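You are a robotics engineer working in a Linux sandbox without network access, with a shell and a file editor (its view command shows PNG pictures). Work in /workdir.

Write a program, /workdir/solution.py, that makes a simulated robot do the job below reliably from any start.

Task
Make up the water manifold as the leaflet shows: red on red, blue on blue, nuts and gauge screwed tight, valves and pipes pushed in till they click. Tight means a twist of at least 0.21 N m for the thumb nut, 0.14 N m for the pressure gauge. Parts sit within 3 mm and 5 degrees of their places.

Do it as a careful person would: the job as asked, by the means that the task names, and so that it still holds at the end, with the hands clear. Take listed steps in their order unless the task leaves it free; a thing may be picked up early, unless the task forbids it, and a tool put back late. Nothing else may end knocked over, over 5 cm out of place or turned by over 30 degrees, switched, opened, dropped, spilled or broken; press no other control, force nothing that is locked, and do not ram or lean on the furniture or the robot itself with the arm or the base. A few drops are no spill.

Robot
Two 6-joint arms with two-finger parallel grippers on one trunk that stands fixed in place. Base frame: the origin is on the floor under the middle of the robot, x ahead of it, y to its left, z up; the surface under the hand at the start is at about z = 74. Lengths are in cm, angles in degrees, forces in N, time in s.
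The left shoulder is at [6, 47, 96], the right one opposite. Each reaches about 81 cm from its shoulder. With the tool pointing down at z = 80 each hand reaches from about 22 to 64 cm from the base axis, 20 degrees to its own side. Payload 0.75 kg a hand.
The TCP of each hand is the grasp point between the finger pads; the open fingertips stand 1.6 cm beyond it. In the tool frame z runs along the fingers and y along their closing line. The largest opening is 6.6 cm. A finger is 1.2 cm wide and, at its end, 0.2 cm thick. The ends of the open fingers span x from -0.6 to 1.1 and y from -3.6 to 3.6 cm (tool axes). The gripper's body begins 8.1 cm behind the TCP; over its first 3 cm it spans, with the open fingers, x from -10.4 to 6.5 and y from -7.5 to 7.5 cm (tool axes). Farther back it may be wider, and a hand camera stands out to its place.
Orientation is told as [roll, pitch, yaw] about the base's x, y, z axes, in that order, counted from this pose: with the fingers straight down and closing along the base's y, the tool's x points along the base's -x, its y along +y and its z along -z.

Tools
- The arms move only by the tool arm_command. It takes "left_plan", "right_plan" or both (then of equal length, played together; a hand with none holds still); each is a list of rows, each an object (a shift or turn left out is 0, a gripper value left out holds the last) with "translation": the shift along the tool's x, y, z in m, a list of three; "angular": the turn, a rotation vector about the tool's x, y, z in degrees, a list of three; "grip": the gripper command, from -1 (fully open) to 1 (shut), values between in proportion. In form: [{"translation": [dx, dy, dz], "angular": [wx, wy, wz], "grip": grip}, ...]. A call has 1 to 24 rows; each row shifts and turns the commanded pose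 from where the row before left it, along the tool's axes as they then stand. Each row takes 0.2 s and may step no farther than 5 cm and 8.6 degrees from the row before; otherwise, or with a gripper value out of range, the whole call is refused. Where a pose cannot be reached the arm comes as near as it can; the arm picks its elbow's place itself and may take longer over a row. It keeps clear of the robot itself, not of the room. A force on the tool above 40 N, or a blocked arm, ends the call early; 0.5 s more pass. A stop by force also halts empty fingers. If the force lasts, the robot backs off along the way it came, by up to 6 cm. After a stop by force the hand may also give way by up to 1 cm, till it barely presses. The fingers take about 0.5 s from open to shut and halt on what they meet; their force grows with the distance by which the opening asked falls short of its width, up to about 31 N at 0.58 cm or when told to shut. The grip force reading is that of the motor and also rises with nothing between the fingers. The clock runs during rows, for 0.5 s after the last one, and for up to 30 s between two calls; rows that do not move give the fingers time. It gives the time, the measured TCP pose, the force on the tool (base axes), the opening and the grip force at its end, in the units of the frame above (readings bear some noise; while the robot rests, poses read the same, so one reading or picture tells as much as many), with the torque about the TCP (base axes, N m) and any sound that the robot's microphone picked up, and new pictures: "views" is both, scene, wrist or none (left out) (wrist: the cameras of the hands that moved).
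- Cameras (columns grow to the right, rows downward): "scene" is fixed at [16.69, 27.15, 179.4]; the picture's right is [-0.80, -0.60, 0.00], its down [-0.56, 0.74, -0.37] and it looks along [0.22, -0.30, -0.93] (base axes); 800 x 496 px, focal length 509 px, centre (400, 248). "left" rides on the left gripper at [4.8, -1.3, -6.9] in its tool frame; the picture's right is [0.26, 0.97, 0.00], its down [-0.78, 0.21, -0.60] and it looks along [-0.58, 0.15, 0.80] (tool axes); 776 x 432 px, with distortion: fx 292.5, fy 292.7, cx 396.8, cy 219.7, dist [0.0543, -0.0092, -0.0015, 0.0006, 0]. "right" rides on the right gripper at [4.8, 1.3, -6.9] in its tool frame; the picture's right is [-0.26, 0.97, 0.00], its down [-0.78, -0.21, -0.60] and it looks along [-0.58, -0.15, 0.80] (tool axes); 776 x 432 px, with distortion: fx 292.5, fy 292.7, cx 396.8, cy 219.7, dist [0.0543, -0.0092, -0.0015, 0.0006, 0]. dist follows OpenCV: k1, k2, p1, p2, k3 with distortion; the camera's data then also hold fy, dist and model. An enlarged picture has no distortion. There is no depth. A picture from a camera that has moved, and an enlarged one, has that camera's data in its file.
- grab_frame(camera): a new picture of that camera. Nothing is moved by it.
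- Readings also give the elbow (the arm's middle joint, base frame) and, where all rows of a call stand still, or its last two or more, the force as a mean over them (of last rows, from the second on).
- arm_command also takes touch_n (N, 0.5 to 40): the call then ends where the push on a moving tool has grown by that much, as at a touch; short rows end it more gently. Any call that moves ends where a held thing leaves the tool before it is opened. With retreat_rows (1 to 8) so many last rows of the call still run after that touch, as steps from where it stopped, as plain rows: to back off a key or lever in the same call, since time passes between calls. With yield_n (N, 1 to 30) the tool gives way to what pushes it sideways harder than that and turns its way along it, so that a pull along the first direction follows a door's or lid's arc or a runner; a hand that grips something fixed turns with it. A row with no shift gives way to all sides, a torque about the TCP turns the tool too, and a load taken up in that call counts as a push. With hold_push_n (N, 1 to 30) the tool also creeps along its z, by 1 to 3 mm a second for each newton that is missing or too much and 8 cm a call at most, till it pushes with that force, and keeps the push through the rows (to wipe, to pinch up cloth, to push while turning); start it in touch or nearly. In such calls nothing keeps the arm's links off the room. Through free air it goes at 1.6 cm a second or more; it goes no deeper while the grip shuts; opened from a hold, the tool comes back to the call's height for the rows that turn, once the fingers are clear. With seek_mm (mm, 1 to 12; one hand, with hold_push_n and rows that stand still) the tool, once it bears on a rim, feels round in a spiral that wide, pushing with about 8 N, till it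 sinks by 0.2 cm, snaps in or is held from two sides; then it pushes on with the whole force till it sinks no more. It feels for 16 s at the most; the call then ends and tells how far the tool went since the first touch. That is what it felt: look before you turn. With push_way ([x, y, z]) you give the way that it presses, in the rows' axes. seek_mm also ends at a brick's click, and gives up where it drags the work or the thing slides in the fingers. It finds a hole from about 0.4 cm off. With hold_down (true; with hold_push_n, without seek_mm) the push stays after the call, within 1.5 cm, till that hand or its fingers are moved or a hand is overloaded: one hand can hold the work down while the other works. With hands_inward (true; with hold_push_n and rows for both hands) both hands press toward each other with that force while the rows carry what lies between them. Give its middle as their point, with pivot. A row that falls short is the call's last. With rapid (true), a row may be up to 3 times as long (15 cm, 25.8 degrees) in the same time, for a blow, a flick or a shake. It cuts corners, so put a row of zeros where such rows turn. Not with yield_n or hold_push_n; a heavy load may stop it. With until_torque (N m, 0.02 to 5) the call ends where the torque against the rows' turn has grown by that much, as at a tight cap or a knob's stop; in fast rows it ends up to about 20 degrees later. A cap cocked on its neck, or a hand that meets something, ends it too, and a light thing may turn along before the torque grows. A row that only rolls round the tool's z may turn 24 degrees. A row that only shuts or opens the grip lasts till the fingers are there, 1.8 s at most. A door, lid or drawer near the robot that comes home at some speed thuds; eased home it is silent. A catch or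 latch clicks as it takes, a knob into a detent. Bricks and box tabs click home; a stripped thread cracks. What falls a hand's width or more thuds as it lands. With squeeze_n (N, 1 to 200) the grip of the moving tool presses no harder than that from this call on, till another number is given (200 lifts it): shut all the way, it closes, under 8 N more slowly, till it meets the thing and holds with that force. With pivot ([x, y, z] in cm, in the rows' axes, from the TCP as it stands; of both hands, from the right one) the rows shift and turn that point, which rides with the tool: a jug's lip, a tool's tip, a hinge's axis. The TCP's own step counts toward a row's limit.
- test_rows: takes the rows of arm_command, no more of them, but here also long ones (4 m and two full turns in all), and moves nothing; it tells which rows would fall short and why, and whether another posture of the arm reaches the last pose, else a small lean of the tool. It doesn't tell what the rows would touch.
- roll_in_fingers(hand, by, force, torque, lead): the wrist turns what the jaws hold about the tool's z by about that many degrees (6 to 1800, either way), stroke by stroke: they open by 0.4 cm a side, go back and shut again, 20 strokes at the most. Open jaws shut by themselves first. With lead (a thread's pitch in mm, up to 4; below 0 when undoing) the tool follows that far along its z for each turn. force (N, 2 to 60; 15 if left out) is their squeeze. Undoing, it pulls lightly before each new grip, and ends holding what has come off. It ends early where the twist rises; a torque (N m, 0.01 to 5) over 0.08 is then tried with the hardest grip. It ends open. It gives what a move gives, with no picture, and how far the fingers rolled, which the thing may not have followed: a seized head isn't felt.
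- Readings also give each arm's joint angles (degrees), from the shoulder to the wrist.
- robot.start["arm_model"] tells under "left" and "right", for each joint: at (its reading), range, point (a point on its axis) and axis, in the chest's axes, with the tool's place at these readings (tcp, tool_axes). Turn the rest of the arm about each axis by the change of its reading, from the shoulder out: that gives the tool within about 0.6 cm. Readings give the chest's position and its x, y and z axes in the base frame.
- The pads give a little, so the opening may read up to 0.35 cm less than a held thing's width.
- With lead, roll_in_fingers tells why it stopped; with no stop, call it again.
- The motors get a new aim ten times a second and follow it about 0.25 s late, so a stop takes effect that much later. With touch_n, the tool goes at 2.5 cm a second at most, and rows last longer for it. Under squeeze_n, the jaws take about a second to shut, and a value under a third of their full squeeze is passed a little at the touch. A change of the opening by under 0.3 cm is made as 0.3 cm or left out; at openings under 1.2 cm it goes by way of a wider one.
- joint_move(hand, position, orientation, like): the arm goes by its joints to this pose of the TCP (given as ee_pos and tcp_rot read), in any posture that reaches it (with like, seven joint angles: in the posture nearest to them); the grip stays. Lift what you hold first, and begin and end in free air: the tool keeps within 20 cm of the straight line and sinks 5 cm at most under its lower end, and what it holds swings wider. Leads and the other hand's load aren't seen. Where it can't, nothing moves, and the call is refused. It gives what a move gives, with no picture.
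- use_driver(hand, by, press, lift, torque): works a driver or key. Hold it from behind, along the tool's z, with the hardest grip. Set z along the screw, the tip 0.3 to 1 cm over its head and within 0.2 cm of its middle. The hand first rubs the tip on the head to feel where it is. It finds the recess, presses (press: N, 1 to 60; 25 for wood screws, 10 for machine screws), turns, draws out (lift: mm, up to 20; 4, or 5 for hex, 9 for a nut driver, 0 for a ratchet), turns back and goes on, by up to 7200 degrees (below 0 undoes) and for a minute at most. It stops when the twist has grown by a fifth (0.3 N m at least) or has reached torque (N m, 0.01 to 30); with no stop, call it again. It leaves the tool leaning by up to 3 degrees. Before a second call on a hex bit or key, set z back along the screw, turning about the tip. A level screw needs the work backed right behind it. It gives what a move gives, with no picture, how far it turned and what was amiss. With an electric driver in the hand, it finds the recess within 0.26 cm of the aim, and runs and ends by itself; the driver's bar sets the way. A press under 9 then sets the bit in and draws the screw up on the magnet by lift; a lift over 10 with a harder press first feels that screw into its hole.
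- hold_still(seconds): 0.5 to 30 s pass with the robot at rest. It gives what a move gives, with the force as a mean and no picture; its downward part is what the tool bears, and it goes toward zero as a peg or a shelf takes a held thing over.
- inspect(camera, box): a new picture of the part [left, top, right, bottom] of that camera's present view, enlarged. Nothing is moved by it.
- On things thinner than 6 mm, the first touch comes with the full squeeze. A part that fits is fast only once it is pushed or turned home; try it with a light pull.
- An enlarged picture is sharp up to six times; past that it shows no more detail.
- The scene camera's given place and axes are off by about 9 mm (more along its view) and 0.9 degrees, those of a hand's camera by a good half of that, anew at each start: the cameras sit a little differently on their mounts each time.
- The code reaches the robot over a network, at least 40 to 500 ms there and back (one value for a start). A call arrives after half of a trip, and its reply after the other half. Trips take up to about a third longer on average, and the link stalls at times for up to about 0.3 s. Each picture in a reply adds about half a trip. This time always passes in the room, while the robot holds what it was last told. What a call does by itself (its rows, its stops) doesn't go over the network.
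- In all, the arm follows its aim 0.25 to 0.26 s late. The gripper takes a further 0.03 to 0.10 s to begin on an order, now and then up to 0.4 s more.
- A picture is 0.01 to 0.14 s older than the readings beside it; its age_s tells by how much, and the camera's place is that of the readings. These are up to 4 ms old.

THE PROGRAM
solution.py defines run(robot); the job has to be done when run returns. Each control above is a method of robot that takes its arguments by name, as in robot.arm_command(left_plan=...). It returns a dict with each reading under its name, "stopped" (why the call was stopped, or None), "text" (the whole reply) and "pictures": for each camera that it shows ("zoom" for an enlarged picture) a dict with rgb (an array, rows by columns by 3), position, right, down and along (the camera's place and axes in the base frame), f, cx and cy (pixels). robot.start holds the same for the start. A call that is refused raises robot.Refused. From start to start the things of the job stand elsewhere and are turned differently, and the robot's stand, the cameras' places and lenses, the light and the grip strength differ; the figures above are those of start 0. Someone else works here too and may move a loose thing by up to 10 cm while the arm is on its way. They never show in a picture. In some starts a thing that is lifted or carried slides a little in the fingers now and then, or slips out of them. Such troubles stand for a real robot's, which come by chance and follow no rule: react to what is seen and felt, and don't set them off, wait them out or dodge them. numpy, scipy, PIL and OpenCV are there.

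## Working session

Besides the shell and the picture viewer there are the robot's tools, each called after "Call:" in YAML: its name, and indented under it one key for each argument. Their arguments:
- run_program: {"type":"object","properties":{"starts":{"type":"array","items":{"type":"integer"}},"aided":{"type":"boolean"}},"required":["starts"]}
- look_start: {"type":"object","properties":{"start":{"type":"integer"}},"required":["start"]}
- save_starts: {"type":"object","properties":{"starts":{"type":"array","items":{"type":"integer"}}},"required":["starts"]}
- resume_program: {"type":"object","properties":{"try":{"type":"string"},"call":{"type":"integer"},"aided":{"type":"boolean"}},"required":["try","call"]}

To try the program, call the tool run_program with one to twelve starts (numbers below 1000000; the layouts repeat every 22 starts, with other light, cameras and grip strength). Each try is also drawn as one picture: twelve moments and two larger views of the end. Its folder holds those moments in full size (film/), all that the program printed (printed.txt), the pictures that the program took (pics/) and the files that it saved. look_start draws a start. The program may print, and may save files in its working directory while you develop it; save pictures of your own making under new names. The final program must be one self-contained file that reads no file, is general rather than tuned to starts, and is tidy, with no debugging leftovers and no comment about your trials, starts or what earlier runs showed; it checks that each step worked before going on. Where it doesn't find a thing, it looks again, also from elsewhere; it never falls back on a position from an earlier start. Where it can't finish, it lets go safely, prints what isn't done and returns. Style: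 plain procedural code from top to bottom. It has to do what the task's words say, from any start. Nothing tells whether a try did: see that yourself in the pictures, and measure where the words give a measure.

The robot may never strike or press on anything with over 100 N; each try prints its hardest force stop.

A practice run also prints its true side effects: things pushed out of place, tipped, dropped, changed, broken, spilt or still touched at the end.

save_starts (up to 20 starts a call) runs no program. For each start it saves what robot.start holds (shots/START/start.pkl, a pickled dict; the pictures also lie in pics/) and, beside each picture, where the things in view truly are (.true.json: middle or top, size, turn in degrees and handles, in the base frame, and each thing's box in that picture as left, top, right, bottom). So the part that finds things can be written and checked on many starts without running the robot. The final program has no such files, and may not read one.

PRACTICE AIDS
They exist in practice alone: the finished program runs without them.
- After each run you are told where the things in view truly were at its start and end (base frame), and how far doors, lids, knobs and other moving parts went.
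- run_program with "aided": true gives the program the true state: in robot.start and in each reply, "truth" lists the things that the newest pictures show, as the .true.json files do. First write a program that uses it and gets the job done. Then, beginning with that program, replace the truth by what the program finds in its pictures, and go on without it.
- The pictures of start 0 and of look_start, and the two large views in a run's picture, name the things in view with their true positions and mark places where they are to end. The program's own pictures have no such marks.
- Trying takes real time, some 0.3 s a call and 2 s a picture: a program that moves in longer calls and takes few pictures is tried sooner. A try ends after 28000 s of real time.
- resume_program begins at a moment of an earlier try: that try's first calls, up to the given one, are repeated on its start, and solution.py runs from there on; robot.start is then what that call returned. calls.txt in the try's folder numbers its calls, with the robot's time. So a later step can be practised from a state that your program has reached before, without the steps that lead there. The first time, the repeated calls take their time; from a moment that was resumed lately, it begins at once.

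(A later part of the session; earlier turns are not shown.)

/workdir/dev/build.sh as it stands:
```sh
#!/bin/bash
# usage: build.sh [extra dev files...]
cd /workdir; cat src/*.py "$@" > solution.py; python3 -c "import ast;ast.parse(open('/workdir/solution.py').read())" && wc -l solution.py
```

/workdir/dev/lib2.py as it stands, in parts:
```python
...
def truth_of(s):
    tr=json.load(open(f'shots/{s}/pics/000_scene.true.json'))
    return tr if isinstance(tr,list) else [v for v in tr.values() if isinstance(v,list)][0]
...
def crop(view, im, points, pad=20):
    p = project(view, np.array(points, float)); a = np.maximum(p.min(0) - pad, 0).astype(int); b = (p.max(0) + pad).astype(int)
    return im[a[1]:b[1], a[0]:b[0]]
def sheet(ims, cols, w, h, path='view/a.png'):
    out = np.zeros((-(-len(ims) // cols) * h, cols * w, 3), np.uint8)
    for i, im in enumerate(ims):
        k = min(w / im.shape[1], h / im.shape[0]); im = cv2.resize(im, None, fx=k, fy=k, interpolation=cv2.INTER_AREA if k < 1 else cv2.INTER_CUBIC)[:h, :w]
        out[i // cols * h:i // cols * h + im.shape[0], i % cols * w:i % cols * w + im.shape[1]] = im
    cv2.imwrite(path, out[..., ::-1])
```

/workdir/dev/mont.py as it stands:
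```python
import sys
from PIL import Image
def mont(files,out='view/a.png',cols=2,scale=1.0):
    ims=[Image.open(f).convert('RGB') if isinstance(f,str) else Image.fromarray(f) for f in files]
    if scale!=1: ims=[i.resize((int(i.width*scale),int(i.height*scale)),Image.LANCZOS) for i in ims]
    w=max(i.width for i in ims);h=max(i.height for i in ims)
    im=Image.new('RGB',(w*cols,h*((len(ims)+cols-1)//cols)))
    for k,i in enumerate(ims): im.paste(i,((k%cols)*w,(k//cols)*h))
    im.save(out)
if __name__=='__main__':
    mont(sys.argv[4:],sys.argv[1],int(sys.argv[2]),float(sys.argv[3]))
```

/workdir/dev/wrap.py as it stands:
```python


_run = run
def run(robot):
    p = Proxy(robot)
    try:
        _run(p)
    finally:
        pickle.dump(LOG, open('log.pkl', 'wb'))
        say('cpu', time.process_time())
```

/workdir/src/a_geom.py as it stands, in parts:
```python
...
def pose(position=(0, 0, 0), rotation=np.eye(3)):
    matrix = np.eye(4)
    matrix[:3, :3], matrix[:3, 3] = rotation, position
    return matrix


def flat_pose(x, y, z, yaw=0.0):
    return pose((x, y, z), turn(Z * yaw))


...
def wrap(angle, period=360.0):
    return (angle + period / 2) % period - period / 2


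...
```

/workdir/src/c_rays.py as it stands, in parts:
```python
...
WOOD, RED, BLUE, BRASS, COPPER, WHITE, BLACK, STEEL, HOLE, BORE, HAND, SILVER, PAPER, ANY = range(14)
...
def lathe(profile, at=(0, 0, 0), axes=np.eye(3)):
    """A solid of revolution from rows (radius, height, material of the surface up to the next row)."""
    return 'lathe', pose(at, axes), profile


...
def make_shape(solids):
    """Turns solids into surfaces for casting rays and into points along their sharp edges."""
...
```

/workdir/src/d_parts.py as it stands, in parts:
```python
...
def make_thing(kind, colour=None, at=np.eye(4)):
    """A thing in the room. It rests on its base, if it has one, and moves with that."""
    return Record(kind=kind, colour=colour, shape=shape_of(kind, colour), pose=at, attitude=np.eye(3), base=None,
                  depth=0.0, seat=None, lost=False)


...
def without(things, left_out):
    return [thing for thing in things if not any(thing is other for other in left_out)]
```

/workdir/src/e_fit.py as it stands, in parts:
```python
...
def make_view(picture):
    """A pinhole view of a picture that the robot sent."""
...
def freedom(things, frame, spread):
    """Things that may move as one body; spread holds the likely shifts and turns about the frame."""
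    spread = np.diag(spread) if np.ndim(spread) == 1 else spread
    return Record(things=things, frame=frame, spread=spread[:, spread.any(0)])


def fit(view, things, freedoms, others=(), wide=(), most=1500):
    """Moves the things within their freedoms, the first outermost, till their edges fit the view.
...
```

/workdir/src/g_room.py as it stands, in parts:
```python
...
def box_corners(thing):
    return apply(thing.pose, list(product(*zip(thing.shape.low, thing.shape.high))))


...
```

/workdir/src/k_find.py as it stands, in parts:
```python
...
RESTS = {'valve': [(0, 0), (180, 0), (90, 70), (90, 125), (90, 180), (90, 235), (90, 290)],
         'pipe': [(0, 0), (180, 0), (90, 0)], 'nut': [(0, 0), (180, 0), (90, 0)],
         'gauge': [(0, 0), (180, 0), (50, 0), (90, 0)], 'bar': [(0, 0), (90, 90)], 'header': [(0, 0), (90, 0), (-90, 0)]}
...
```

View /workdir/view/a.png

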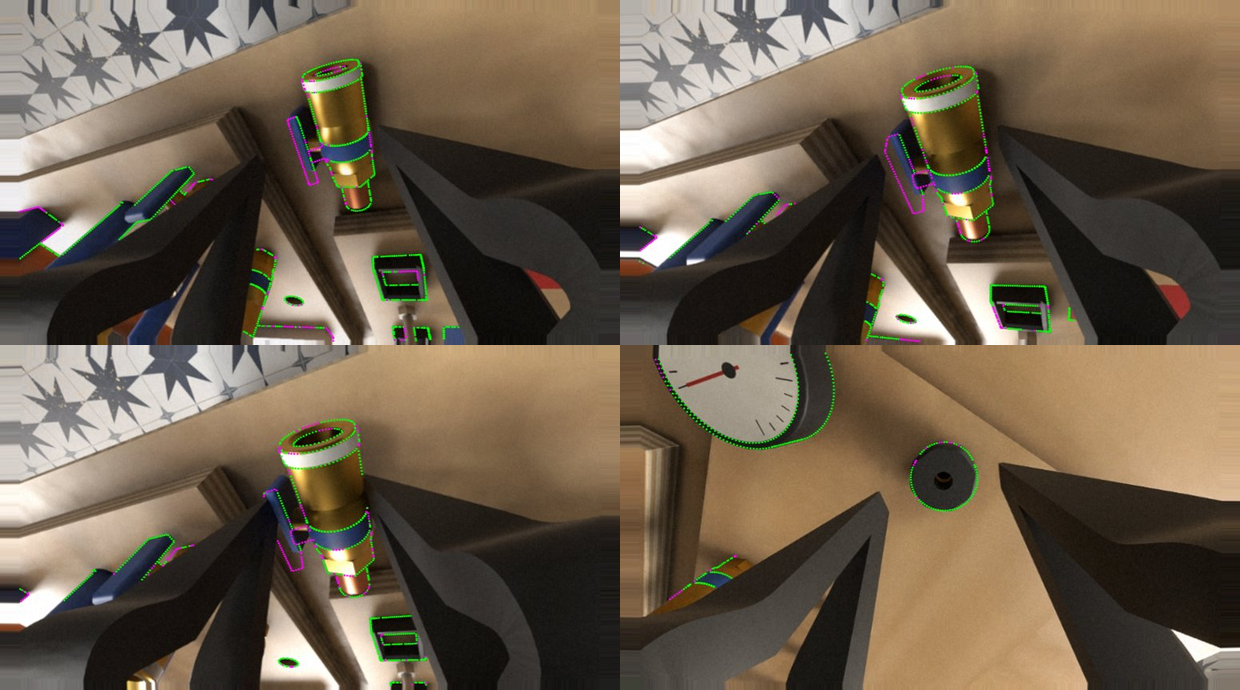

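```bash
cd /workdir && sed -n '/route nut right 0.56/,/route nut left 20/p' runs/021_start29/debug.txt | cut -c1-140 | grep -v "check\|trial\|settle" | head -130
```

```text
#253 583s == route nut right 0.56 [ 56.82 -30.44  76.4 ] lean 0.00
#259 603s look 164 0.88 [ 0.03  0.07  0.09  0.06 -0.    0.01]
#259 603s   focus nut 89 0.99 [ 0.07 -0.05 -0.09 -0.    0.   -0.19]
#262 607s look 168 0.89 [ 0.    0.02 -0.02  0.01 -0.01  0.02]
#262 607s   focus nut 88 1.00 [-0.03  0.04 -0.03 -0.   -0.   -0.14]
#264 610s look 157 0.85 [-0.02  0.01 -0.01 -0.04  0.02  0.03]
#264 610s   focus nut 107 0.98 [-0.02  0.   -0.01  0.   -0.   -0.06]
#267 614s gripped 3.07 [-0.04 -0.09 -0.02 -0.16 -0.04 -0.19]
#269 617s look 69 0.71 [-0.   -0.   -0.02 -0.03  0.01  0.1 ]
#269 617s held 77 0.99 [-0.1  -0.02  0.04  0.05  1.13  0.19]
#271 623s look 846 0.77 [ 0.03  0.02 -0.1  -0.16 -0.07 -0.05]
#271 623s   focus board 582 0.78 [ 0.02 -0.16  0.    0.   -0.    0.38]
#271 623s held 74 0.89 [ 0.06  0.   -0.11 -0.02 -0.89 -0.05]
#271 623s aim 0.15
#272 624s look 849 0.77 [ 0.01  0.01 -0.01 -0.05 -0.01 -0.02]
#272 624s   focus board 585 0.79 [ 0.01 -0.    0.   -0.   -0.    0.06]
#272 624s held 74 0.88 [ 0.01 -0.   -0.01 -0.04 -0.43  0.01]
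#272 624s aim 0.48
#274 627s look 895 0.79 [ 0.01 -0.02 -0.04 -0.06  0.1   0.01]
#274 627s   focus board 566 0.80 [-0.03 -0.01  0.    0.   -0.    0.07]
#274 627s held 76 0.99 [-0.   -0.    0.01  0.02  0.49  0.06]
#274 627s aim 0.09
#275 630s lower to 0.60 at 1.23 [ 0.12  0.05  0.63  0.24 -0.35 -0.03] [ 0.16  1.9   0.59 -0.02 -0.65  0.07]
#276 634s wiggle to 0.60 at 1.16 [ 0.04  0.01  0.56  0.2  -0.04  0.28] [ 0.21  1.84 -0.12 -0.05 -0.45  0.53]
#278 637s look 882 0.78 [ 0.01  0.01 -0.   -0.07  0.    0.01]
#278 637s   focus board 577 0.81 [-0.02 -0.01  0.   -0.   -0.   -0.01]
#278 637s held 74 0.85 [-0.01 -0.    0.01  0.01  0.38  0.01]
#278 637s aim 0.30
#281 641s look 888 0.76 [ 0.01  0.   -0.02 -0.05  0.04  0.03]
#281 641s   focus board 568 0.77 [ 0.01 -0.    0.   -0.    0.    0.02]
#281 641s held 73 0.88 [ 0.   -0.   -0.    0.01  0.36  0.  ]
#281 641s aim 0.09
#282 643s lower to 0.60 at 0.68 [ 0.03 -0.07  0.08  0.05 -0.08 -0.1 ] [ 0.23  1.3   0.09 -0.02 -0.07  0.11]
#283 648s == arm_command stopped: stopped in row 12 (right hand): the held thing left the tool; the commanded pose is now the measured one h
#284 649s == arm_command stopped: stopped in row 3 (right hand): the torque grew by the amount asked; the commanded pose is now the measured
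#287 653s look 942 0.29 [0. 0. 0. 0. 0. 0.]
#288 655s look 969 0.29 [0. 0. 0. 0. 0. 0.]
#288 655s == SETBACK the nut is not where it was
#303 670s == survey; lost ['blue valve']
#303 670s == route nut right 1.74 [ 39.85 -14.35  81.64] lean 0.00
#307 706s look 1217 0.81 [ 0.05 -0.02 -0.05 -0.1  -0.   -0.1 ]
#307 706s   focus nut 87 0.76 [-0.02  0.1   0.25  0.   -0.    0.17]
#313 715s look 1068 0.82 [ 0.03  0.01 -0.03 -0.06  0.01 -0.09]
#313 715s   focus nut 105 0.98 [-0.04  0.03  0.12  0.    0.    0.19]
#315 718s gripped 3.01 [ 0.05 -0.01  0.04  0.18 -0.13 -0.17]
#320 731s look 878 0.89 [ 0.02 -0.03 -0.08  0.12  0.24 -0.07]
#320 731s   focus nut 84 1.00 [-0.02 -0.05  0.03 -0.01 -0.01  0.08]
#320 731s centred, left 0.62
#321 738s stroke 0 0.49 3.13 [0.18, -0.32, 0.07]
#323 747s stroke 1 0.43 3.07 [-0.15, 0.23, 0.1]
#325 756s stroke 2 0.41 2.94 [-0.22, 0.16, 0.09]
#327 761s look 851 0.90 [ 0.04 -0.02 -0.1   0.15  0.19 -0.01]
#327 761s   focus nut 88 0.99 [-0.08 -0.05 -0.07  0.01 -0.01 -0.09]
#327 761s centred, left 0.31
#328 766s stroke 3 0.32 3.13 [0.26, -0.3, 0.08]
#330 776s stroke 4 0.33 3.01 [-0.23, 0.22, 0.08]
#332 785s stroke 5 0.31 2.94 [-0.26, 0.21, 0.12]
#334 790s look 835 0.90 [ 0.04 -0.02 -0.09  0.17  0.11 -0.03]
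#334 790s   focus nut 85 1.00 [-0.09 -0.03 -0.07  0.01  0.01 -0.17]
#336 793s centred, left -0.00
#337 799s == arm_command stopped: stopped in row 12 (right hand): the torque grew by the amount asked; the commanded pose is now the measure
#337 799s stroke 6 -0.10 3.07 [0.01, 0.16, -0.15]
#339 802s look 793 0.84 [ 0.04  0.05 -0.04  0.13 -0.18  0.01]
#339 802s   focus nut 107 0.86 [ 0.04  0.03  0.11 -0.07  0.07 -0.  ]
#343 808s centred, left 0.02
#347 813s twist 0.12 -71.79 1.50 2.88
#350 816s twist 0.21 -70.73 2.30 2.88
#353 820s twist 0.26 -69.19 2.11 2.85
#356 823s twist 0.29 -68.40 2.42 2.85
#359 827s twist 0.30 -67.48 2.45 2.85
#362 830s twist 0.33 -66.57 2.36 2.85
#365 834s twist 0.35 -65.85 2.44 2.85
#368 838s twist 0.33 -65.03 2.42 2.85
#371 841s twist 0.35 -64.41 2.60 2.85
#374 845s twist 0.36 -63.70 2.69 2.85
#378 850s look 913 0.88 [ 0.06  0.09 -0.04 -0.    0.21  0.1 ]
#378 850s   focus nut 87 0.94 [-0.23 -0.06 -0.07 -0.07  0.12 -0.47]
#378 850s == put nut True [-0.19 -0.14 -0.07 -0.11  0.09 -0.47]
#378 850s == route nut left 3.33 [60.75 36.97 76.4 ] lean 0.00
#384 870s look 324 0.74 [-0.1  -0.04 -0.02  0.03  0.29  0.01]
#384 870s   focus nut 102 0.47 [ 0.08 -0.51  0.    0.   -0.   -0.08]
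#387 874s look 434 0.78 [ 0.   -0.04 -0.07  0.02  0.11  0.08]
#387 874s   focus nut 87 0.18 [-0.56  0.65 -0.05  0.    0.    0.11]
#388 876s look 424 0.93 [-0.02 -0.01 -0.03 -0.    0.04  0.04]
#388 876s   focus nut 83 0.95 [-0.87  0.91 -0.23 -0.   -0.    0.03]
#392 881s look 452 0.94 [-0.02 -0.01 -0.03  0.08  0.05  0.04]
#392 881s   focus nut 86 0.95 [-0.    0.   -0.02  0.   -0.    0.03]
#393 882s == route nut left 20.31 [59.96 37.38 76.15] lean 50.00
```

```bash
cd /workdir && cat > dev/tl.py <<'E'
import pickle,sys,glob,numpy as np
# tl.py RUN [min move]: when did things truly move
log=pickle.load(open(glob.glob(f'/workdir/runs/{sys.argv[1]}*/log.pkl')[0],'rb')); th=float(sys.argv[2]) if len(sys.argv)>2 else .15
pat=sys.argv[3] if len(sys.argv)>3 else ''
lo,hi=(int(sys.argv[4]),int(sys.argv[5])) if len(sys.argv)>5 else (0,1e9)
last={}
for n,(name,k,r) in enumerate(log,1):
    for t in r.get('truth') or []:
        if pat not in t['name']: continue
        c=np.array(t.get('centre') or t.get('top')); L=last.setdefault(t['name'],[])
        d=[np.linalg.norm(c-a)+abs((t['yaw']-y+180)%360-180)/10*(t['name'] not in('thumb nut','branch pipe')) for a,y in L]
        if not d or min(d)>th:
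            if n>12 and lo<=n<=hi: print(n,t['name'],c.round(2),round(t['yaw'],1))
            L.append((c,t['yaw']))
E
python3 dev/tl.py 021_start29 .15 backboard | tr '\n' ';'; echo; python3 dev/tl.py 021_start29 .15 nut| tr '\n' ';'; echo;  python3 dev/tl.py 021_start30 .15 backboard| tr '\n' ';'; echo; grep "drag" runs/021_start29/debug.txt | cut -c1-170;  grep "drag" runs/021_start30/debug.txt | cut -c1-170; python3 dev/mont.py view/a.png 2 0.8 runs/021_start29/v0281.jpg runs/021_start29/v0287.jpg runs/021_start29/v0384.jpg runs/021_start29/v0320.jpg
```

```text
109 manifold backboard [40.6 -0.1 78.3] -81.0;111 manifold backboard [39.8 -0.2 78.3] -81.0;113 manifold backboard [39.5 -0.4 78.3] -81.0;128 manifold backboard [39.4 -1.1 78.3] -83.0;130 manifold backboard [38.5 -2.  78.4] -85.0;133 manifold backboard [38.4 -2.1 78.3] -85.0;283 manifold backboard [39.2 -2.3 78.3] -82.0;284 manifold backboard [39.3 -2.6 78.3] -82.0;332 manifold backboard [39.2 -2.7 78.3] -83.0;
382 thumb nut [61.8 35.9 77.4] -85.0;384 thumb nut [61.8 35.7 77.6] -90.0;385 thumb nut [61.  36.4 77.2] -77.0;
43 manifold backboard [39.7  5.  78.4] 98.0;45 manifold backboard [39.2  4.6 78.3] 97.0;47 manifold backboard [39.   4.5 78.3] 97.0;49 manifold backboard [38.9  4.4 78.3] 96.0;232 manifold backboard [38.8  4.4 78.3] 95.0;233 manifold backboard [38.6  4.1 78.3] 95.0;
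#108 320s drag [46.19 -0.15] -91.44 slip [-0.07  0.05  0.    0.    0.   -0.04] 7 3.10
#109 322s   dragged [ 0.44  0.4   0.01 -0.   -0.09  2.49] [-0.87 -1.01  0.18 -0.34  0.14  1.88] [12.8, -11.6, -9.0]
#110 323s drag [38.96  1.16] -81.46 slip [ 0.02 -0.58  0.    0.    0.   -6.2 ] 3 3.22
#111 325s   dragged [ 0.17  0.23 -0.08  0.16  0.18  4.27] [-1.28 -1.1   0.19  0.02  0.18  3.23] [11.6, -6.4, -8.2]
#112 326s drag [38.13  0.93] -81.71 slip [  0.03  -0.68   0.     0.     0.   -10.29] 3 3.35
#113 328s   dragged [-0.05  0.07 -0.16  0.2   0.14  3.12] [-1.09  0.1  -0.88 -0.08  0.42  2.32] [-2.3, 9.1, -2.8]
#114 329s drag [37.93  0.78] -82.33 slip [  0.04  -0.82   0.     0.     0.   -15.06] 2 3.47
#127 350s drag [38.05  0.93] -82.12 slip [ 0.03  0.05  0.   -0.   -0.   -0.04] 2 3.10
#128 352s   dragged [ 0.45  1.04 -0.26  0.23  0.21  2.92] [-1.2   0.97 -0.65 -0.31  0.06  2.06] [-9.3, 15.9, 3.7]
#129 353s drag [37.93  0.24] -84.23 slip [-0.02  0.01  0.   -0.    0.   -2.93] 2 3.13
#130 355s   dragged [-0.18  0.06 -0.14  0.22  0.18  2.68] [-0.84  0.46 -0.51 -0.34 -0.42  2.18] [-8.4, 12.7, -0.3]
#131 356s drag [36.88 -0.68] -85.80 slip [-0.01 -0.03  0.   -0.   -0.   -4.61] 2 3.19
#42 87s drag [42.85  6.01] 88.91 slip [ 0.03  0.08  0.    0.    0.   -0.12] 4 3.11
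#43 89s   dragged [ 0.38  0.33 -0.25  0.29  0.31  2.66] [-0.93 -1.62  0.56  0.16 -0.32  1.71] [12.3, -8.8, -11.1]
#44 90s drag [39.16  4.46] 97.31 slip [ 0.01  0.27  0.    0.    0.   -4.93] 2 3.19
#45 92s   dragged [ 0.09 -0.04 -0.16  0.29  0.16  3.81] [-0.81 -1.32  0.34  0.02 -0.28  3.34] [11.0, -7.3, -6.8]
#46 92s drag [38.59  3.95] 96.43 slip [ 0.03  0.31  0.    0.    0.   -7.92] 2 3.28
#47 94s   dragged [ 0.05 -0.06 -0.17  0.22  0.25  4.03] [-0.75 -1.35  0.28  0.19 -0.22  3.49] [4.6, -1.5, -11.1]
#48 95s drag [38.37  3.85] 95.54 slip [ 0.04  0.36  0.    0.    0.   -9.47] 2 3.32
#49 96s   dragged [ 0.11 -0.06 -0.18  0.31  0.26  4.04] [-0.72 -1.41  0.34  0.11 -0.35  3.59] [10.5, -8.1, -10.7]
#50 97s drag [38.23  3.76] 94.67 slip [  0.05   0.36   0.     0.     0.   -10.12] 2 3.34
```

View /workdir/view/a.png

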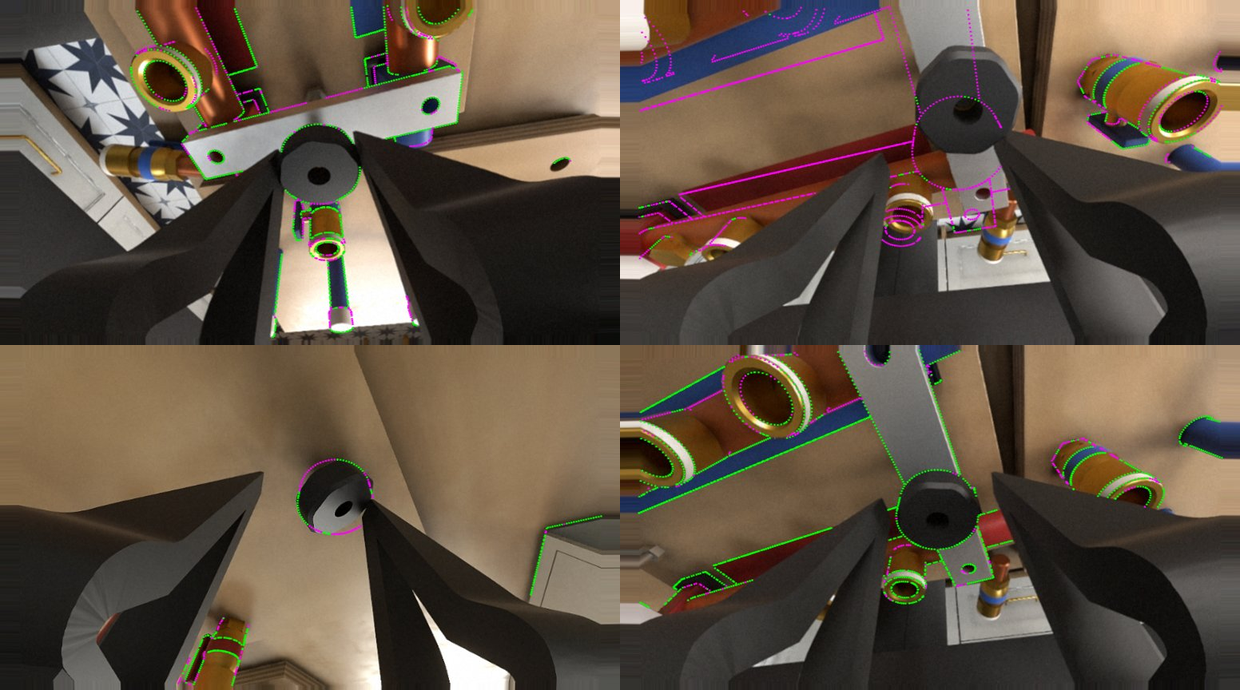

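```bash
cd /workdir && cat > dev/rl.py <<'E'
import pickle,sys,glob,numpy as np
np.set_printoptions(precision=2,suppress=True,linewidth=220)
log=pickle.load(open(glob.glob(f'/workdir/runs/{sys.argv[1]}*/log.pkl')[0],'rb')); side=sys.argv[2]
for n in range(int(sys.argv[3]),int(sys.argv[4])+1):
    name,k,r=log[n-1]; rows=k.get(side+'_plan')
    if side+'_ee_pos' not in r: continue
    what=name if rows is None else f"{len(rows)}r d={np.sum([a.get('translation',[0,0,0]) for a in rows],0)*100} a={np.sum([a.get('angular',[0,0,0]) for a in rows],0).round(1)} g={[round(a['grip'],2) for a in rows if 'grip' in a]}"
    print(n,what,{a:b for a,b in k.items() if 'plan' not in a and a!='views'} or '','->',np.array(r[side+'_ee_pos']),np.array(r[side+'_tcp_rot']),'F',np.array(r[side+'_force']).round(0),'T',r[side+'_ft_torque'][2],'w',r[side+'_gripper_width'],*(['J',np.array(r[side+'_joint angles'])] if '-j' in sys.argv else []))
E
python3 dev/rl.py 021_start29 right 281 287 -j; python3 dev/rl.py 021_start29 right 315 323 -j; python3 dev/rl.py 021_start30 right 230 236 -j; python3 dev/rl.py 021_start29 left 380 386 -j
```

```text
281 1r d=[-0.  0.  0.] a=[0. 0. 0.] g=[]  -> [ 39.48 -14.55  85.41] [  1.3   0.7 -80.3] F [12. 12. -3.] T 0.02 w 3.07 J [ 44.2  28.7   0.   89.2  -0.1  60.6 124.5]
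282 5r d=[-0.33 -0.46  3.19] a=[ 1.9 -1.9 -0.1] g=[]  -> [ 39.48 -14.61  84.1 ] [  1.2   0.1 -80.4] F [3. 2. 8.] T -0.02 w 3.07 J [ 44.3  30.1   0.   89.8  -0.6  59.2 125. ]
283 12r d=[0 0 0] a=[   0.     0.  -270.1] g=[] {'squeeze_n': 7} -> [ 38.96 -14.7   83.67] [   0.6    0.2 -170.8] F [3. 5. 2.] T -0.04 w 2.29 J [  44.7   30.4    0.    90.    -0.7   59.7 -144.3]
284 13r d=[0 0 0] a=[  0.    0.  289.2] g=[] {'until_torque': 0.12} -> [ 38.3  -13.62  83.77] [ -0.6  -0.3 141.5] F [2. 4. 1.] T -0.01 w 1.46 J [ 45.8  30.4   0.   89.8   0.3  59.2 -95.9]
285 1r d=[-0. -0.  0.] a=[ 0. -0.  0.] g=[-0.36]  -> [ 38.29 -13.6   83.78] [ -0.6  -0.2 142.1] F [-0.  0. -0.] T 0.04 w 4.56 J [ 45.9  30.4   0.   89.8   0.3  59.1 -96.4]
286 4r d=[0 0 0] a=[  0.    0.  -48.6] g=[-0.36]  -> [ 38.3  -13.66  83.78] [  -0.4    0.3 -169.9] F [-1. -0. -1.] T -0.03 w 4.56 J [  45.9   30.4    0.    89.8    0.1   59.2 -144.4]
287 1r d=[0. 0. 0.] a=[ 0.  0. -0.] g=[]  -> [ 38.3  -13.66  83.78] [  -0.4    0.3 -169.6] F [-1. -0. -2.] T -0.07 w 4.56 J [  45.9   30.4    0.    89.8    0.1   59.2 -144.6]
315 1r d=[-0.  0.  0.] a=[ 0.  0. -0.] g=[1.0] {'squeeze_n': 200} -> [ 41.03 -14.94  84.21] [  1.6  -0.5 -17.5] F [-1. -3.  5.] T 0.0 w 3.01 J [42.3 31.2  0.  87.5  0.5 59.8 59.5]
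316 9r d=[0 0 0] a=[   0.     0.  -204.6] g=[] {'squeeze_n': 7} -> [ 40.71 -14.89  84.08] [  -0.8    0.5 -173.5] F [-5. -4.  3.] T -0.15 w 3.1 J [  42.6   31.3    0.    87.5    0.4   60.2 -144.2]
317 13r d=[0 0 0] a=[  0.    0.  289.1] g=[] {'until_torque': 0.12} -> [ 40.91 -14.9   84.02] [   0.6    1.1 -100.8] F [6. 4. 7.] T 0.08 w 2.94 J [ 42.5  31.4   0.   87.5   0.2  59.8 143.2]
318 1r d=[0. 0. 0.] a=[ 0. -0. -0.] g=[-0.36]  -> [ 40.87 -14.93  84.02] [   0.5    1.1 -101.5] F [-4. -4.  1.] T 0.05 w 4.53 J [ 42.5  31.4   0.   87.5   0.3  59.9 143.8]
319 14r d=[0 0 0] a=[   0.     0.  -288.9] g=[-0.36]  -> [ 40.83 -14.96  84.03] [  -0.8    0.5 -173.8] F [-4. -4.  1.] T 0.05 w 4.53 J [  42.5   31.4    0.    87.5    0.3   60.2 -143.9]
320 1r d=[0. 0. 0.] a=[ 0.  0. -0.] g=[]  -> [ 40.83 -14.96  84.03] [  -0.8    0.6 -173.1] F [-5. -5.  0.] T 0.0 w 4.53 J [  42.5   31.4    0.    87.5    0.3   60.2 -144.6]
321 14r d=[0 0 0] a=[  0.    0.  289.6] g=[1] {'until_torque': 0.12} -> [ 40.81 -15.09  83.93] [   0.2    0.7 -101.7] F [-4. -5.  2.] T 0.07 w 3.13 J [ 42.4  31.5   0.   87.5   0.3  60.2 143.9]
322 14r d=[0 0 0] a=[   0.    0. -289.] g=[-0.36]  -> [ 40.89 -14.98  83.97] [  -0.8    0.6 -174.6] F [-4. -5.  1.] T -0.02 w 4.53 J [  42.4   31.5    0.    87.5    0.3   60.  -143.1]
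323 14r d=[0 0 0] a=[  0.    0.  288.1] g=[1] {'until_torque': 0.12} -> [ 40.84 -14.94  83.87] [   0.3    1.  -101.4] F [0. 2. 1.] T 0.1 w 3.07 J [ 42.5  31.6   0.   87.6   0.4  59.8 143.6]
230 2r d=[-0.02 -0.03  0.01] a=[ 0.   0.  -0.1] g=[]  -> [39.92 -8.28 84.51] [ -1.8   3.4 -90.6] F [3. 5. 3.] T -0.05 w 4.51 J [ 47.4  38.3   0.   74.1   4.   66.4 136.4]
231 2r d=[-0.07 -0.04  0.24] a=[ 0.2 -0.2 -0. ] g=[]  -> [39.83 -8.36 84.21] [ -1.8   3.3 -90.6] F [5. 5. 3.] T -0.03 w 4.51 J [ 47.4  38.3   0.   74.7   4.   65.8 136.4]
232 1r d=[ 0. -0.  0.] a=[ 0. -0.  0.] g=[1.0] {'squeeze_n': 200} -> [39.88 -8.38 84.21] [ -1.9   3.4 -90.6] F [1. 1. 2.] T -0.06 w 3.04 J [ 47.3  38.3   0.   74.7   4.1  65.7 136.2]
233 12r d=[0 0 0] a=[   0.     0.  -281.3] g=[] {'squeeze_n': 7} -> [40.01 -8.47 84.13] [  -3.9   -1.2 -170.5] F [-3. -2.  1.] T -0.1 w 2.96 J [  47.1   38.3    0.    74.8    4.2   65.4 -144.1]
234 13r d=[0 0 0] a=[  0.    0.  289.1] g=[] {'until_torque': 0.12} -> [39.61 -8.01 84.06] [ -2.2   3.6 -96.9] F [-7. -5. -0.] T 0.06 w 2.88 J [ 47.7  38.4   0.   74.8   4.3  65.1 142.8]
235 1r d=[0. 0. 0.] a=[ 0. -0.  0.] g=[-0.36]  -> [39.81 -8.32 84.05] [ -2.2   3.3 -98. ] F [4. 5. 1.] T -0.09 w 4.47 J [ 47.5  38.4   0.   74.8   4.   65.3 143.7]
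236 14r d=[0 0 0] a=[   0.     0.  -288.7] g=[-0.36]  -> [39.89 -8.44 84.01] [  -3.6   -1.3 -170.2] F [-3. -3.  1.] T -0.01 w 4.47 J [  47.3   38.4    0.    74.9    3.9   65.5 -144.2]
380 arm_command  -> [ 15.82  60.75 101.46] [-2.7 -3.2 60.3] F [0. 1. 1.] T 0.01 w 3.81 J [-57.4 -39.    0.  132.2   2.5  83.5   2.6]
381 24r d=[-41.98   1.89   0.95] a=[  4.1   4.5 167.1] g=[]  -> [ 53.09  44.66 102.15] [  -0.6   -3.2 -106.3] F [-18.   1.  -8.] T 0.06 w 3.81 J [   1.6   24.     0.    63.8    2.9   93.5 -104.6]
382 13r d=[-1.92  9.91 23.26] a=[ 0.7 -0.2 23.4] g=[]  -> [61.22 35.84 79.73] [   0.7   -3.  -130.6] F [ 6. -1.  7.] T -0.09 w 3.84 J [  10.4   54.8    0.    52.2    3.    73.9 -121.1]
383 1r d=[-0.  0. -0.] a=[0. 0. 0.] g=[-0.36]  -> [61.16 35.77 79.59] [   0.6   -3.1 -130.7] F [-14.   2.   5.] T -0.03 w 4.56 J [  10.5   54.9    0.    52.2    3.    73.9 -121.1]
384 1r d=[-0.  0. -0.] a=[0. 0. 0.] g=[]  -> [61.06 35.75 79.27] [   0.3   -3.3 -130.7] F [-13.   1.   3.] T 0.01 w 4.53 J [  10.5   55.2    0.    52.2    3.1   73.9 -121.1]
385 3r d=[-0.02  1.31 -3.57] a=[-3.4  2.1 -0.2] g=[]  -> [61.33 35.51 80.24] [   1.1   -2.6 -130.2] F [10. -1. -5.] T -0.04 w 4.53 J [  10.7   54.3    0.    52.2    2.9   73.8 -120.3]
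386 2r d=[ 0.36  0.24 -1.32] a=[-1.1  1.   0.2] g=[]  -> [61.64 35.54 81.32] [   2.    -1.8 -130.3] F [-2.  0. -7.] T 0.0 w 4.53 J [  10.7   53.2    0.    52.2    2.7   73.8 -120.3]
```

```bash
cd /workdir
grep "twist" runs/021_start30/debug.txt | tr '\n' ';'; cat > dev/n1.py <<'E'
exec(open('/workdir/dev/lib2.py').read())
def cases(run):
    f=open(glob.glob(f'runs/{run}*/cases.pkl')[0],'rb')
    while True:
        try: yield pickle.load(f)
        except EOFError: return
def case_view(run,n,vpose):
    p=glob.glob(f'runs/{run}*/pics/{n:03d}_*.png')[0]; j=json.load(open(p[:-4]+'.json'))
    v=make_view(dict(j,rgb=np.array(Image.open(p).convert('RGB')))); v.pose=vpose; return v
if __name__=='__main__':
  print(json.load(open(glob.glob('runs/021_start30/pics/165_*.json')[0])))
E
python3 dev/n1.py; ls runs/021_start30/pics | sed -n '60,70p' | tr '\n' ' '
```

```text
#261 496s twist 0.28 -72.14 2.14 2.98;#264 499s twist 0.30 -71.16 2.15 2.98;#267 502s twist 0.37 -70.76 2.61 2.98;077_left.png 082_left.json 082_left.png 087_left.json 087_left.png 089_left.json 089_left.png 095_left.json 095_left.png 105_left.json 105_left.png Traceback (most recent call last):
  File "/workdir/dev/n1.py", line 11, in <module>
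    print(json.load(open(glob.glob('runs/021_start30/pics/165_*.json')[0])))
                         ~~~~~~~~~~~~~~~~~~~~~~~~~~~~~~~~~~~~~~~~~~~~~^^^
IndexError: list index out of range
```

```bash
cd /workdir && ls runs/021_start30/pics | grep png | tr '\n' ' ' | cut -c1-900; echo; ls runs/021_start30 | grep jpg | tr '\n' ' ' | cut -c1-600; echo; cat runs/021_start30/pics/082_left.json | tr -d ' \n'; echo; sed -n '1,3p;20,24p' runs/021_start30/calls.txt | cut -c1-200; du -sh runs; df -h /workdir | tail -1
```

```text
000_left.png 000_right.png 000_scene.png 004_scene.png 005_zoom.png 006_zoom.png 007_zoom.png 008_zoom.png 009_zoom.png 010_zoom.png 011_zoom.png 012_zoom.png 013_zoom.png 016_left.png 018_left.png 021_left.png 023_left.png 029_right.png 031_right.png 034_right.png 037_right.png 047_left.png 051_left.png 056_left.png 059_left.png 061_left.png 064_left.png 069_left.png 074_left.png 077_left.png 082_left.png 087_left.png 089_left.png 095_left.png 105_left.png 113_right.png 116_right.png 122_right.png 126_right.png 127_right.png 131_right.png 138_right.png 142_right.png 145_right.png 149_right.png 152_right.png 154_right.png 156_right.png 162_right.png 169_left.png 172_left.png 174_left.png 179_left.png 181_left.png 183_left.png 185_left.png 191_left.png 198_right.png 201_right.png 208_scene.png 209_zoom.png 210_zoom.png 211_zoom.png 212_zoom.png 213_zoom.png 214_zoom.png 215_zoom.png 216_z

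v0018.jpg v0020.jpg v0028.jpg v0030.jpg v0036.jpg v0040.jpg v0044.jpg v0046.jpg v0048.jpg v0050.jpg v0054.jpg v0058.jpg v0060.jpg v0065.jpg v0068.jpg v0070.jpg v0075.jpg v0084.jpg v0090.jpg v0093.jpg v0098.jpg v0101.jpg v0102.jpg v0106.jpg v0112.jpg v0115.jpg v0118.jpg v0122.jpg v0124.jpg v0126.jpg v0128.jpg v0133.jpg v0139.jpg v0142.jpg v0144.jpg v0148.jpg v0150.jpg v0152.jpg v0154.jpg v0159.jpg v0165.jpg v0168.jpg v0197.jpg v0200.jpg v0202.jpg v0205.jpg v0208.jpg v0210.jpg v0212.jpg v0217.jpg v0223.jpg v0226.jpg v0228.jpg v0237.jpg v0245.jpg v0252.jpg v0257.jpg v0271.jpg 

{"position":[43.74,47.23,89.26],"right":[-0.2645,0.9606,-0.0849],"down":[0.8947,0.2774,0.3501],"along":[0.3598,0.0166,-0.9328],"f":292.5,"cx":396.8,"cy":219.7,"fy":292.7,"dist":[0.0543,-0.0092,-0.0015,0.0006,0],"model":"radial","age_s":0.032}
1 2.9 s joint_move
2 5.8 s joint_move
3 6.0 s grab_frame
20 36.1 s arm_command
21 42.1 s arm_command
22 43.1 s arm_command
23 44.2 s arm_command
24 45.0 s arm_command
1.2G	runs
/dev/vda        252G  2.9G   79G   4% /
```

```bash
cd /workdir && cat > dev/n1.py <<'E'
exec(open('/workdir/dev/lib2.py').read())
def cases(run):
    f=open(glob.glob(f'runs/{run}*/cases.pkl')[0],'rb')
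    while True:
        try: yield pickle.load(f)
        except EOFError: return
@cache
def pic_paths(run):
    log=pickle.load(open(glob.glob(f'runs/{run}*/log.pkl')[0],'rb'))
    ps=sorted([p for p in glob.glob(f'runs/{run}*/pics/*.png') if ('left' in p or 'right' in p) and '/000_' not in p],key=lambda p:int(os.path.basename(p).split('_')[0]))
    ns=[n for n,(a,k,r) in enumerate(log,1) if k.get('views')=='wrist']
    assert len(ps)==len(ns),(len(ps),len(ns))
    return dict(zip(ns,ps))
def case_view(run,n,vpose):
    p=pic_paths(run)[n]; j=json.load(open(p[:-4]+'.json'))
    v=make_view(dict(j,rgb=np.array(Image.open(p).convert('RGB')))); v.pose=vpose; return v
def case(run,n,more=None):
    for c in cases(run):
        if c[0]==n and c[1]==more: return case_view(run,n,c[2]),[make_thing(*t) for t in c[3]],[make_thing(*t) for t in c[4]],c[5]
E
cat > /tmp/a.py <<'E'
exec(open('/workdir/dev/n1.py').read())
ims=[]
for run,n in [('021_start30',165),('021_start30',168),('021_start30',197),('021_start30',200),('021_start30',202),('021_start29',259),('021_start29',262),('021_start29',264),('021_start29',388),('021_start29',392)]:
    v,g,o,tr=case(run,n); nut=min([t for t in g if t.kind=='nut'],key=lambda t:norm(t.pose[:3,3]-v.pose[:3,3])); row=[]
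    for r in (1.54,1.51,1.48):
        t=make_thing('nut',None,nut.pose.copy()); t.shape=make_shape([lathe([(0.42, 0, BRASS), (0.85, 0, BRASS), (0.85, 0.5, BLACK), (r, 0.5, BLACK), (r, 1.55, BLACK),(r-.12, 1.7, BLACK), (0, 1.7, BLACK)])])
        res=fit(v,[t],[freedom([t],t.pose,np.array([.5,.5,.8,0,0,0]))],without(g,[nut])+o,[0]); row.append((res.poses[0][2,3]-76.4,res.share))
    print(run,n,'dist %.1f'%norm(nut.pose[:3,3]-v.pose[:3,3]),np.array(row).ravel())
    ims.append(crop(v,v.rgb,box_corners(nut),0))
for n in (36,39):
    v,g,o,tr=case('021_start29',n); t=min([t for t in g if t.kind=='valve'],key=lambda t:t.pose[2,2]); print([x for x in tr if 'valve' in x['name']][-1:], t.pose[:3,:3])
    ims.append(crop(v,v.rgb,box_corners(t),0))
    rest=without(g,[t])+o
    for roll in (-30,-15,0,15,30):
        u=make_thing('valve',t.colour,t.pose@flat_pose(0,0,0,roll)); f=u.pose@pose(Z*4)
        res=fit(v,[u],[freedom([u],f,np.array([.1,.1,.1,1,1,6]))],rest,[0]); print(n,roll,'handle rise %.0f'%np.degrees(np.arcsin(-res.poses[0][2,1])),'%.2f'%res.share,res.count)
sheet(ims,6,210,260)
E
python3 /tmp/a.py
```

```text
021_start30 165 dist 10.6 [-0.29  0.94 -0.12  0.93  0.05  0.93]
021_start30 168 dist 12.5 [-0.41  0.95 -0.21  0.95 -0.02  0.91]
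021_start30 197 dist 12.2 [-0.1   1.    0.11  0.99  0.31  1.  ]
021_start30 200 dist 13.9 [-0.21  1.    0.04  1.    0.27  1.  ]
021_start30 202 dist 11.2 [-0.1   1.    0.08  1.    0.27  1.  ]
021_start29 259 dist 11.9 [-0.12  1.    0.05  1.    0.22  1.  ]
021_start29 262 dist 12.9 [-0.14  1.    0.04  1.    0.24  1.  ]
021_start29 264 dist 10.4 [-0.13  0.97  0.    0.97  0.14  0.98]
021_start29 388 dist 12.8 [-0.24  0.98 -0.05  0.96  0.14  0.97]
021_start29 392 dist 13.0 [-0.27  0.95 -0.08  0.98  0.11  0.98]
[{'name': 'shutoff valve', 'centre': [38.2, -23.6, 78.2], 'size': [2.6, 3.8, 7.6], 'yaw': -90.0, 'tilt': 0, 'foot_top_z': [74.4, 82.0]}] [[ 0.01  0.07 -1.  ]
 [ 0.36  0.93  0.07]
 [ 0.93 -0.36 -0.02]]
36 -30 handle rise -16 0.80 405
36 -15 handle rise 14 0.78 410
36 0 handle rise 19 0.78 410
36 15 handle rise 20 0.75 406
36 30 handle rise 57 0.74 369
[{'name': 'shutoff valve', 'centre': [38.2, -23.6, 78.2], 'size': [2.6, 3.8, 7.6], 'yaw': -90.0, 'tilt': 0, 'foot_top_z': [74.4, 82.0]}] [[ 0.    0.07 -1.  ]
 [ 0.27  0.96  0.07]
 [ 0.96 -0.27 -0.02]]
39 -30 handle rise -16 0.78 399
39 -15 handle rise -15 0.78 432
39 0 handle rise 15 0.72 437
39 15 handle rise 21 0.69 428
39 30 handle rise 42 0.70 425
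```

View /workdir/view/a.png

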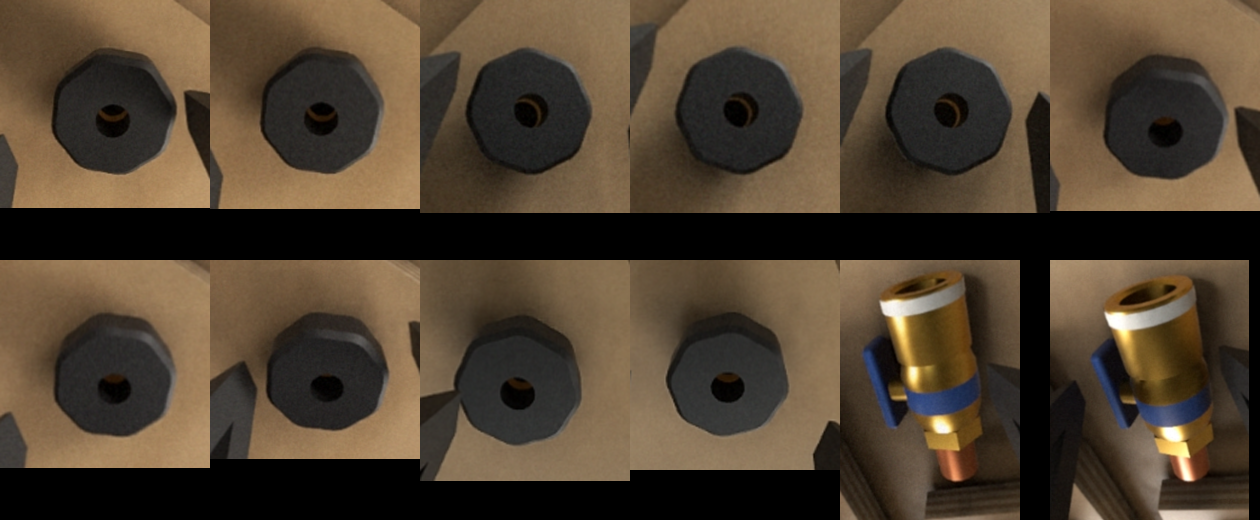

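```bash
cd /workdir && cat > /tmp/a.py <<'E'
exec(open('/workdir/dev/lib2.py').read())
for s in range(20):
    for t in truth_of(s):
        if t['name'] in('shutoff valve','branch pipe','thumb nut') and (t['tilt']>3 or abs(t['foot_top_z'][0]-{'s':74.4,'b':74.3,'t':76.4}[t['name'][0]])>.15): print(s,t['name'][-5:],t['centre'],t['size'],t['yaw'],t['tilt'],t['foot_top_z'])
for s in range(23,33):
    j=pickle.load(open(f'/tmp/job{s}.pkl','rb'))
    print(s,[(t.kind[0],round(np.degrees(np.arcsin(t.pose[2,2]))),round(np.degrees(np.arcsin(-t.pose[2,1])))) for t in j['things'] if t.kind in RESTS and t.pose[2,2]<.95])
E
python3 /tmp/a.py
```

```text
1 valve [50.2, 24.2, 75.2] [2.6, 3.8, 7.6] 75.0 90 [73.5, 76.8]
1 valve [34.9, 24.2, 75.1] [2.6, 3.8, 7.6] 95.0 90 [73.4, 76.9]
1 valve [41.3, -10.1, 75.1] [2.6, 3.8, 7.6] 73.0 90 [73.4, 76.9]
1 valve [30.7, -11.8, 75.2] [2.6, 3.8, 7.6] -100.0 90 [73.7, 76.7]
2 valve [32.9, 19.5, 75.1] [2.6, 3.8, 7.6] 71.0 90 [73.4, 76.9]
4 valve [31.2, 0.3, 76.4] [2.6, 3.8, 7.6] 10.0 71 [73.1, 79.8]
5 valve [31.0, 12.7, 75.1] [2.6, 3.8, 7.6] -111.0 90 [73.4, 76.9]
6 valve [56.7, 28.0, 75.1] [2.6, 3.8, 7.6] -91.0 90 [73.4, 76.9]
6 valve [40.7, 28.6, 75.1] [2.6, 3.8, 7.6] 122.0 90 [73.4, 76.9]
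9 valve [32.7, 21.9, 75.1] [2.6, 3.8, 7.6] -93.0 90 [73.4, 76.9]
9 valve [32.2, -8.1, 75.1] [2.6, 3.8, 7.6] -81.0 90 [73.4, 76.9]
10 valve [33.2, 14.4, 75.1] [2.6, 3.8, 7.6] 95.0 90 [73.4, 76.9]
10 valve [32.2, -20.2, 75.1] [2.6, 3.8, 7.6] 66.0 90 [73.4, 76.9]
11 valve [32.5, 14.5, 75.1] [2.6, 3.8, 7.6] 98.0 90 [73.4, 76.9]
12 valve [59.5, 22.4, 75.1] [2.6, 3.8, 7.6] -90.0 90 [73.4, 76.9]
13 valve [39.2, 19.5, 75.1] [2.6, 3.8, 7.6] 68.0 90 [73.4, 76.9]
13 valve [49.7, 18.9, 77.8] [2.6, 3.8, 7.6] 130.0 0 [74.0, 81.6]
15 valve [36.0, -7.6, 77.8] [2.6, 3.8, 7.6] -64.0 0 [74.0, 81.6]
16 valve [33.0, -10.3, 75.1] [2.6, 3.8, 7.6] 112.0 90 [73.4, 76.9]
17 valve [28.3, -3.1, 75.1] [2.6, 3.8, 7.6] 169.0 90 [73.4, 76.9]
18 valve [35.5, -16.8, 77.8] [2.6, 3.8, 7.6] -92.0 0 [74.0, 81.6]
19 valve [45.3, 24.4, 77.8] [2.6, 3.8, 7.6] -53.0 0 [74.0, 81.6]
19 valve [66.3, 24.1, 75.1] [2.6, 3.8, 7.6] 91.0 90 [73.4, 76.9]
23 [('v', -2, -36), ('v', 1, -11), ('v', -2, -7), ('v', -1, -14), ('v', 0, -9)]
24 [('v', -2, -5)]
25 [('v', -1, 18)]
26 [('v', 17, 62)]
27 [('v', -1, -1)]
28 [('v', -3, -12), ('v', 1, -2)]
29 [('v', 1, 18)]
30 []
31 [('v', -1, -10), ('v', -1, -15)]
32 [('v', -2, -16), ('v', -1, -12)]
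```

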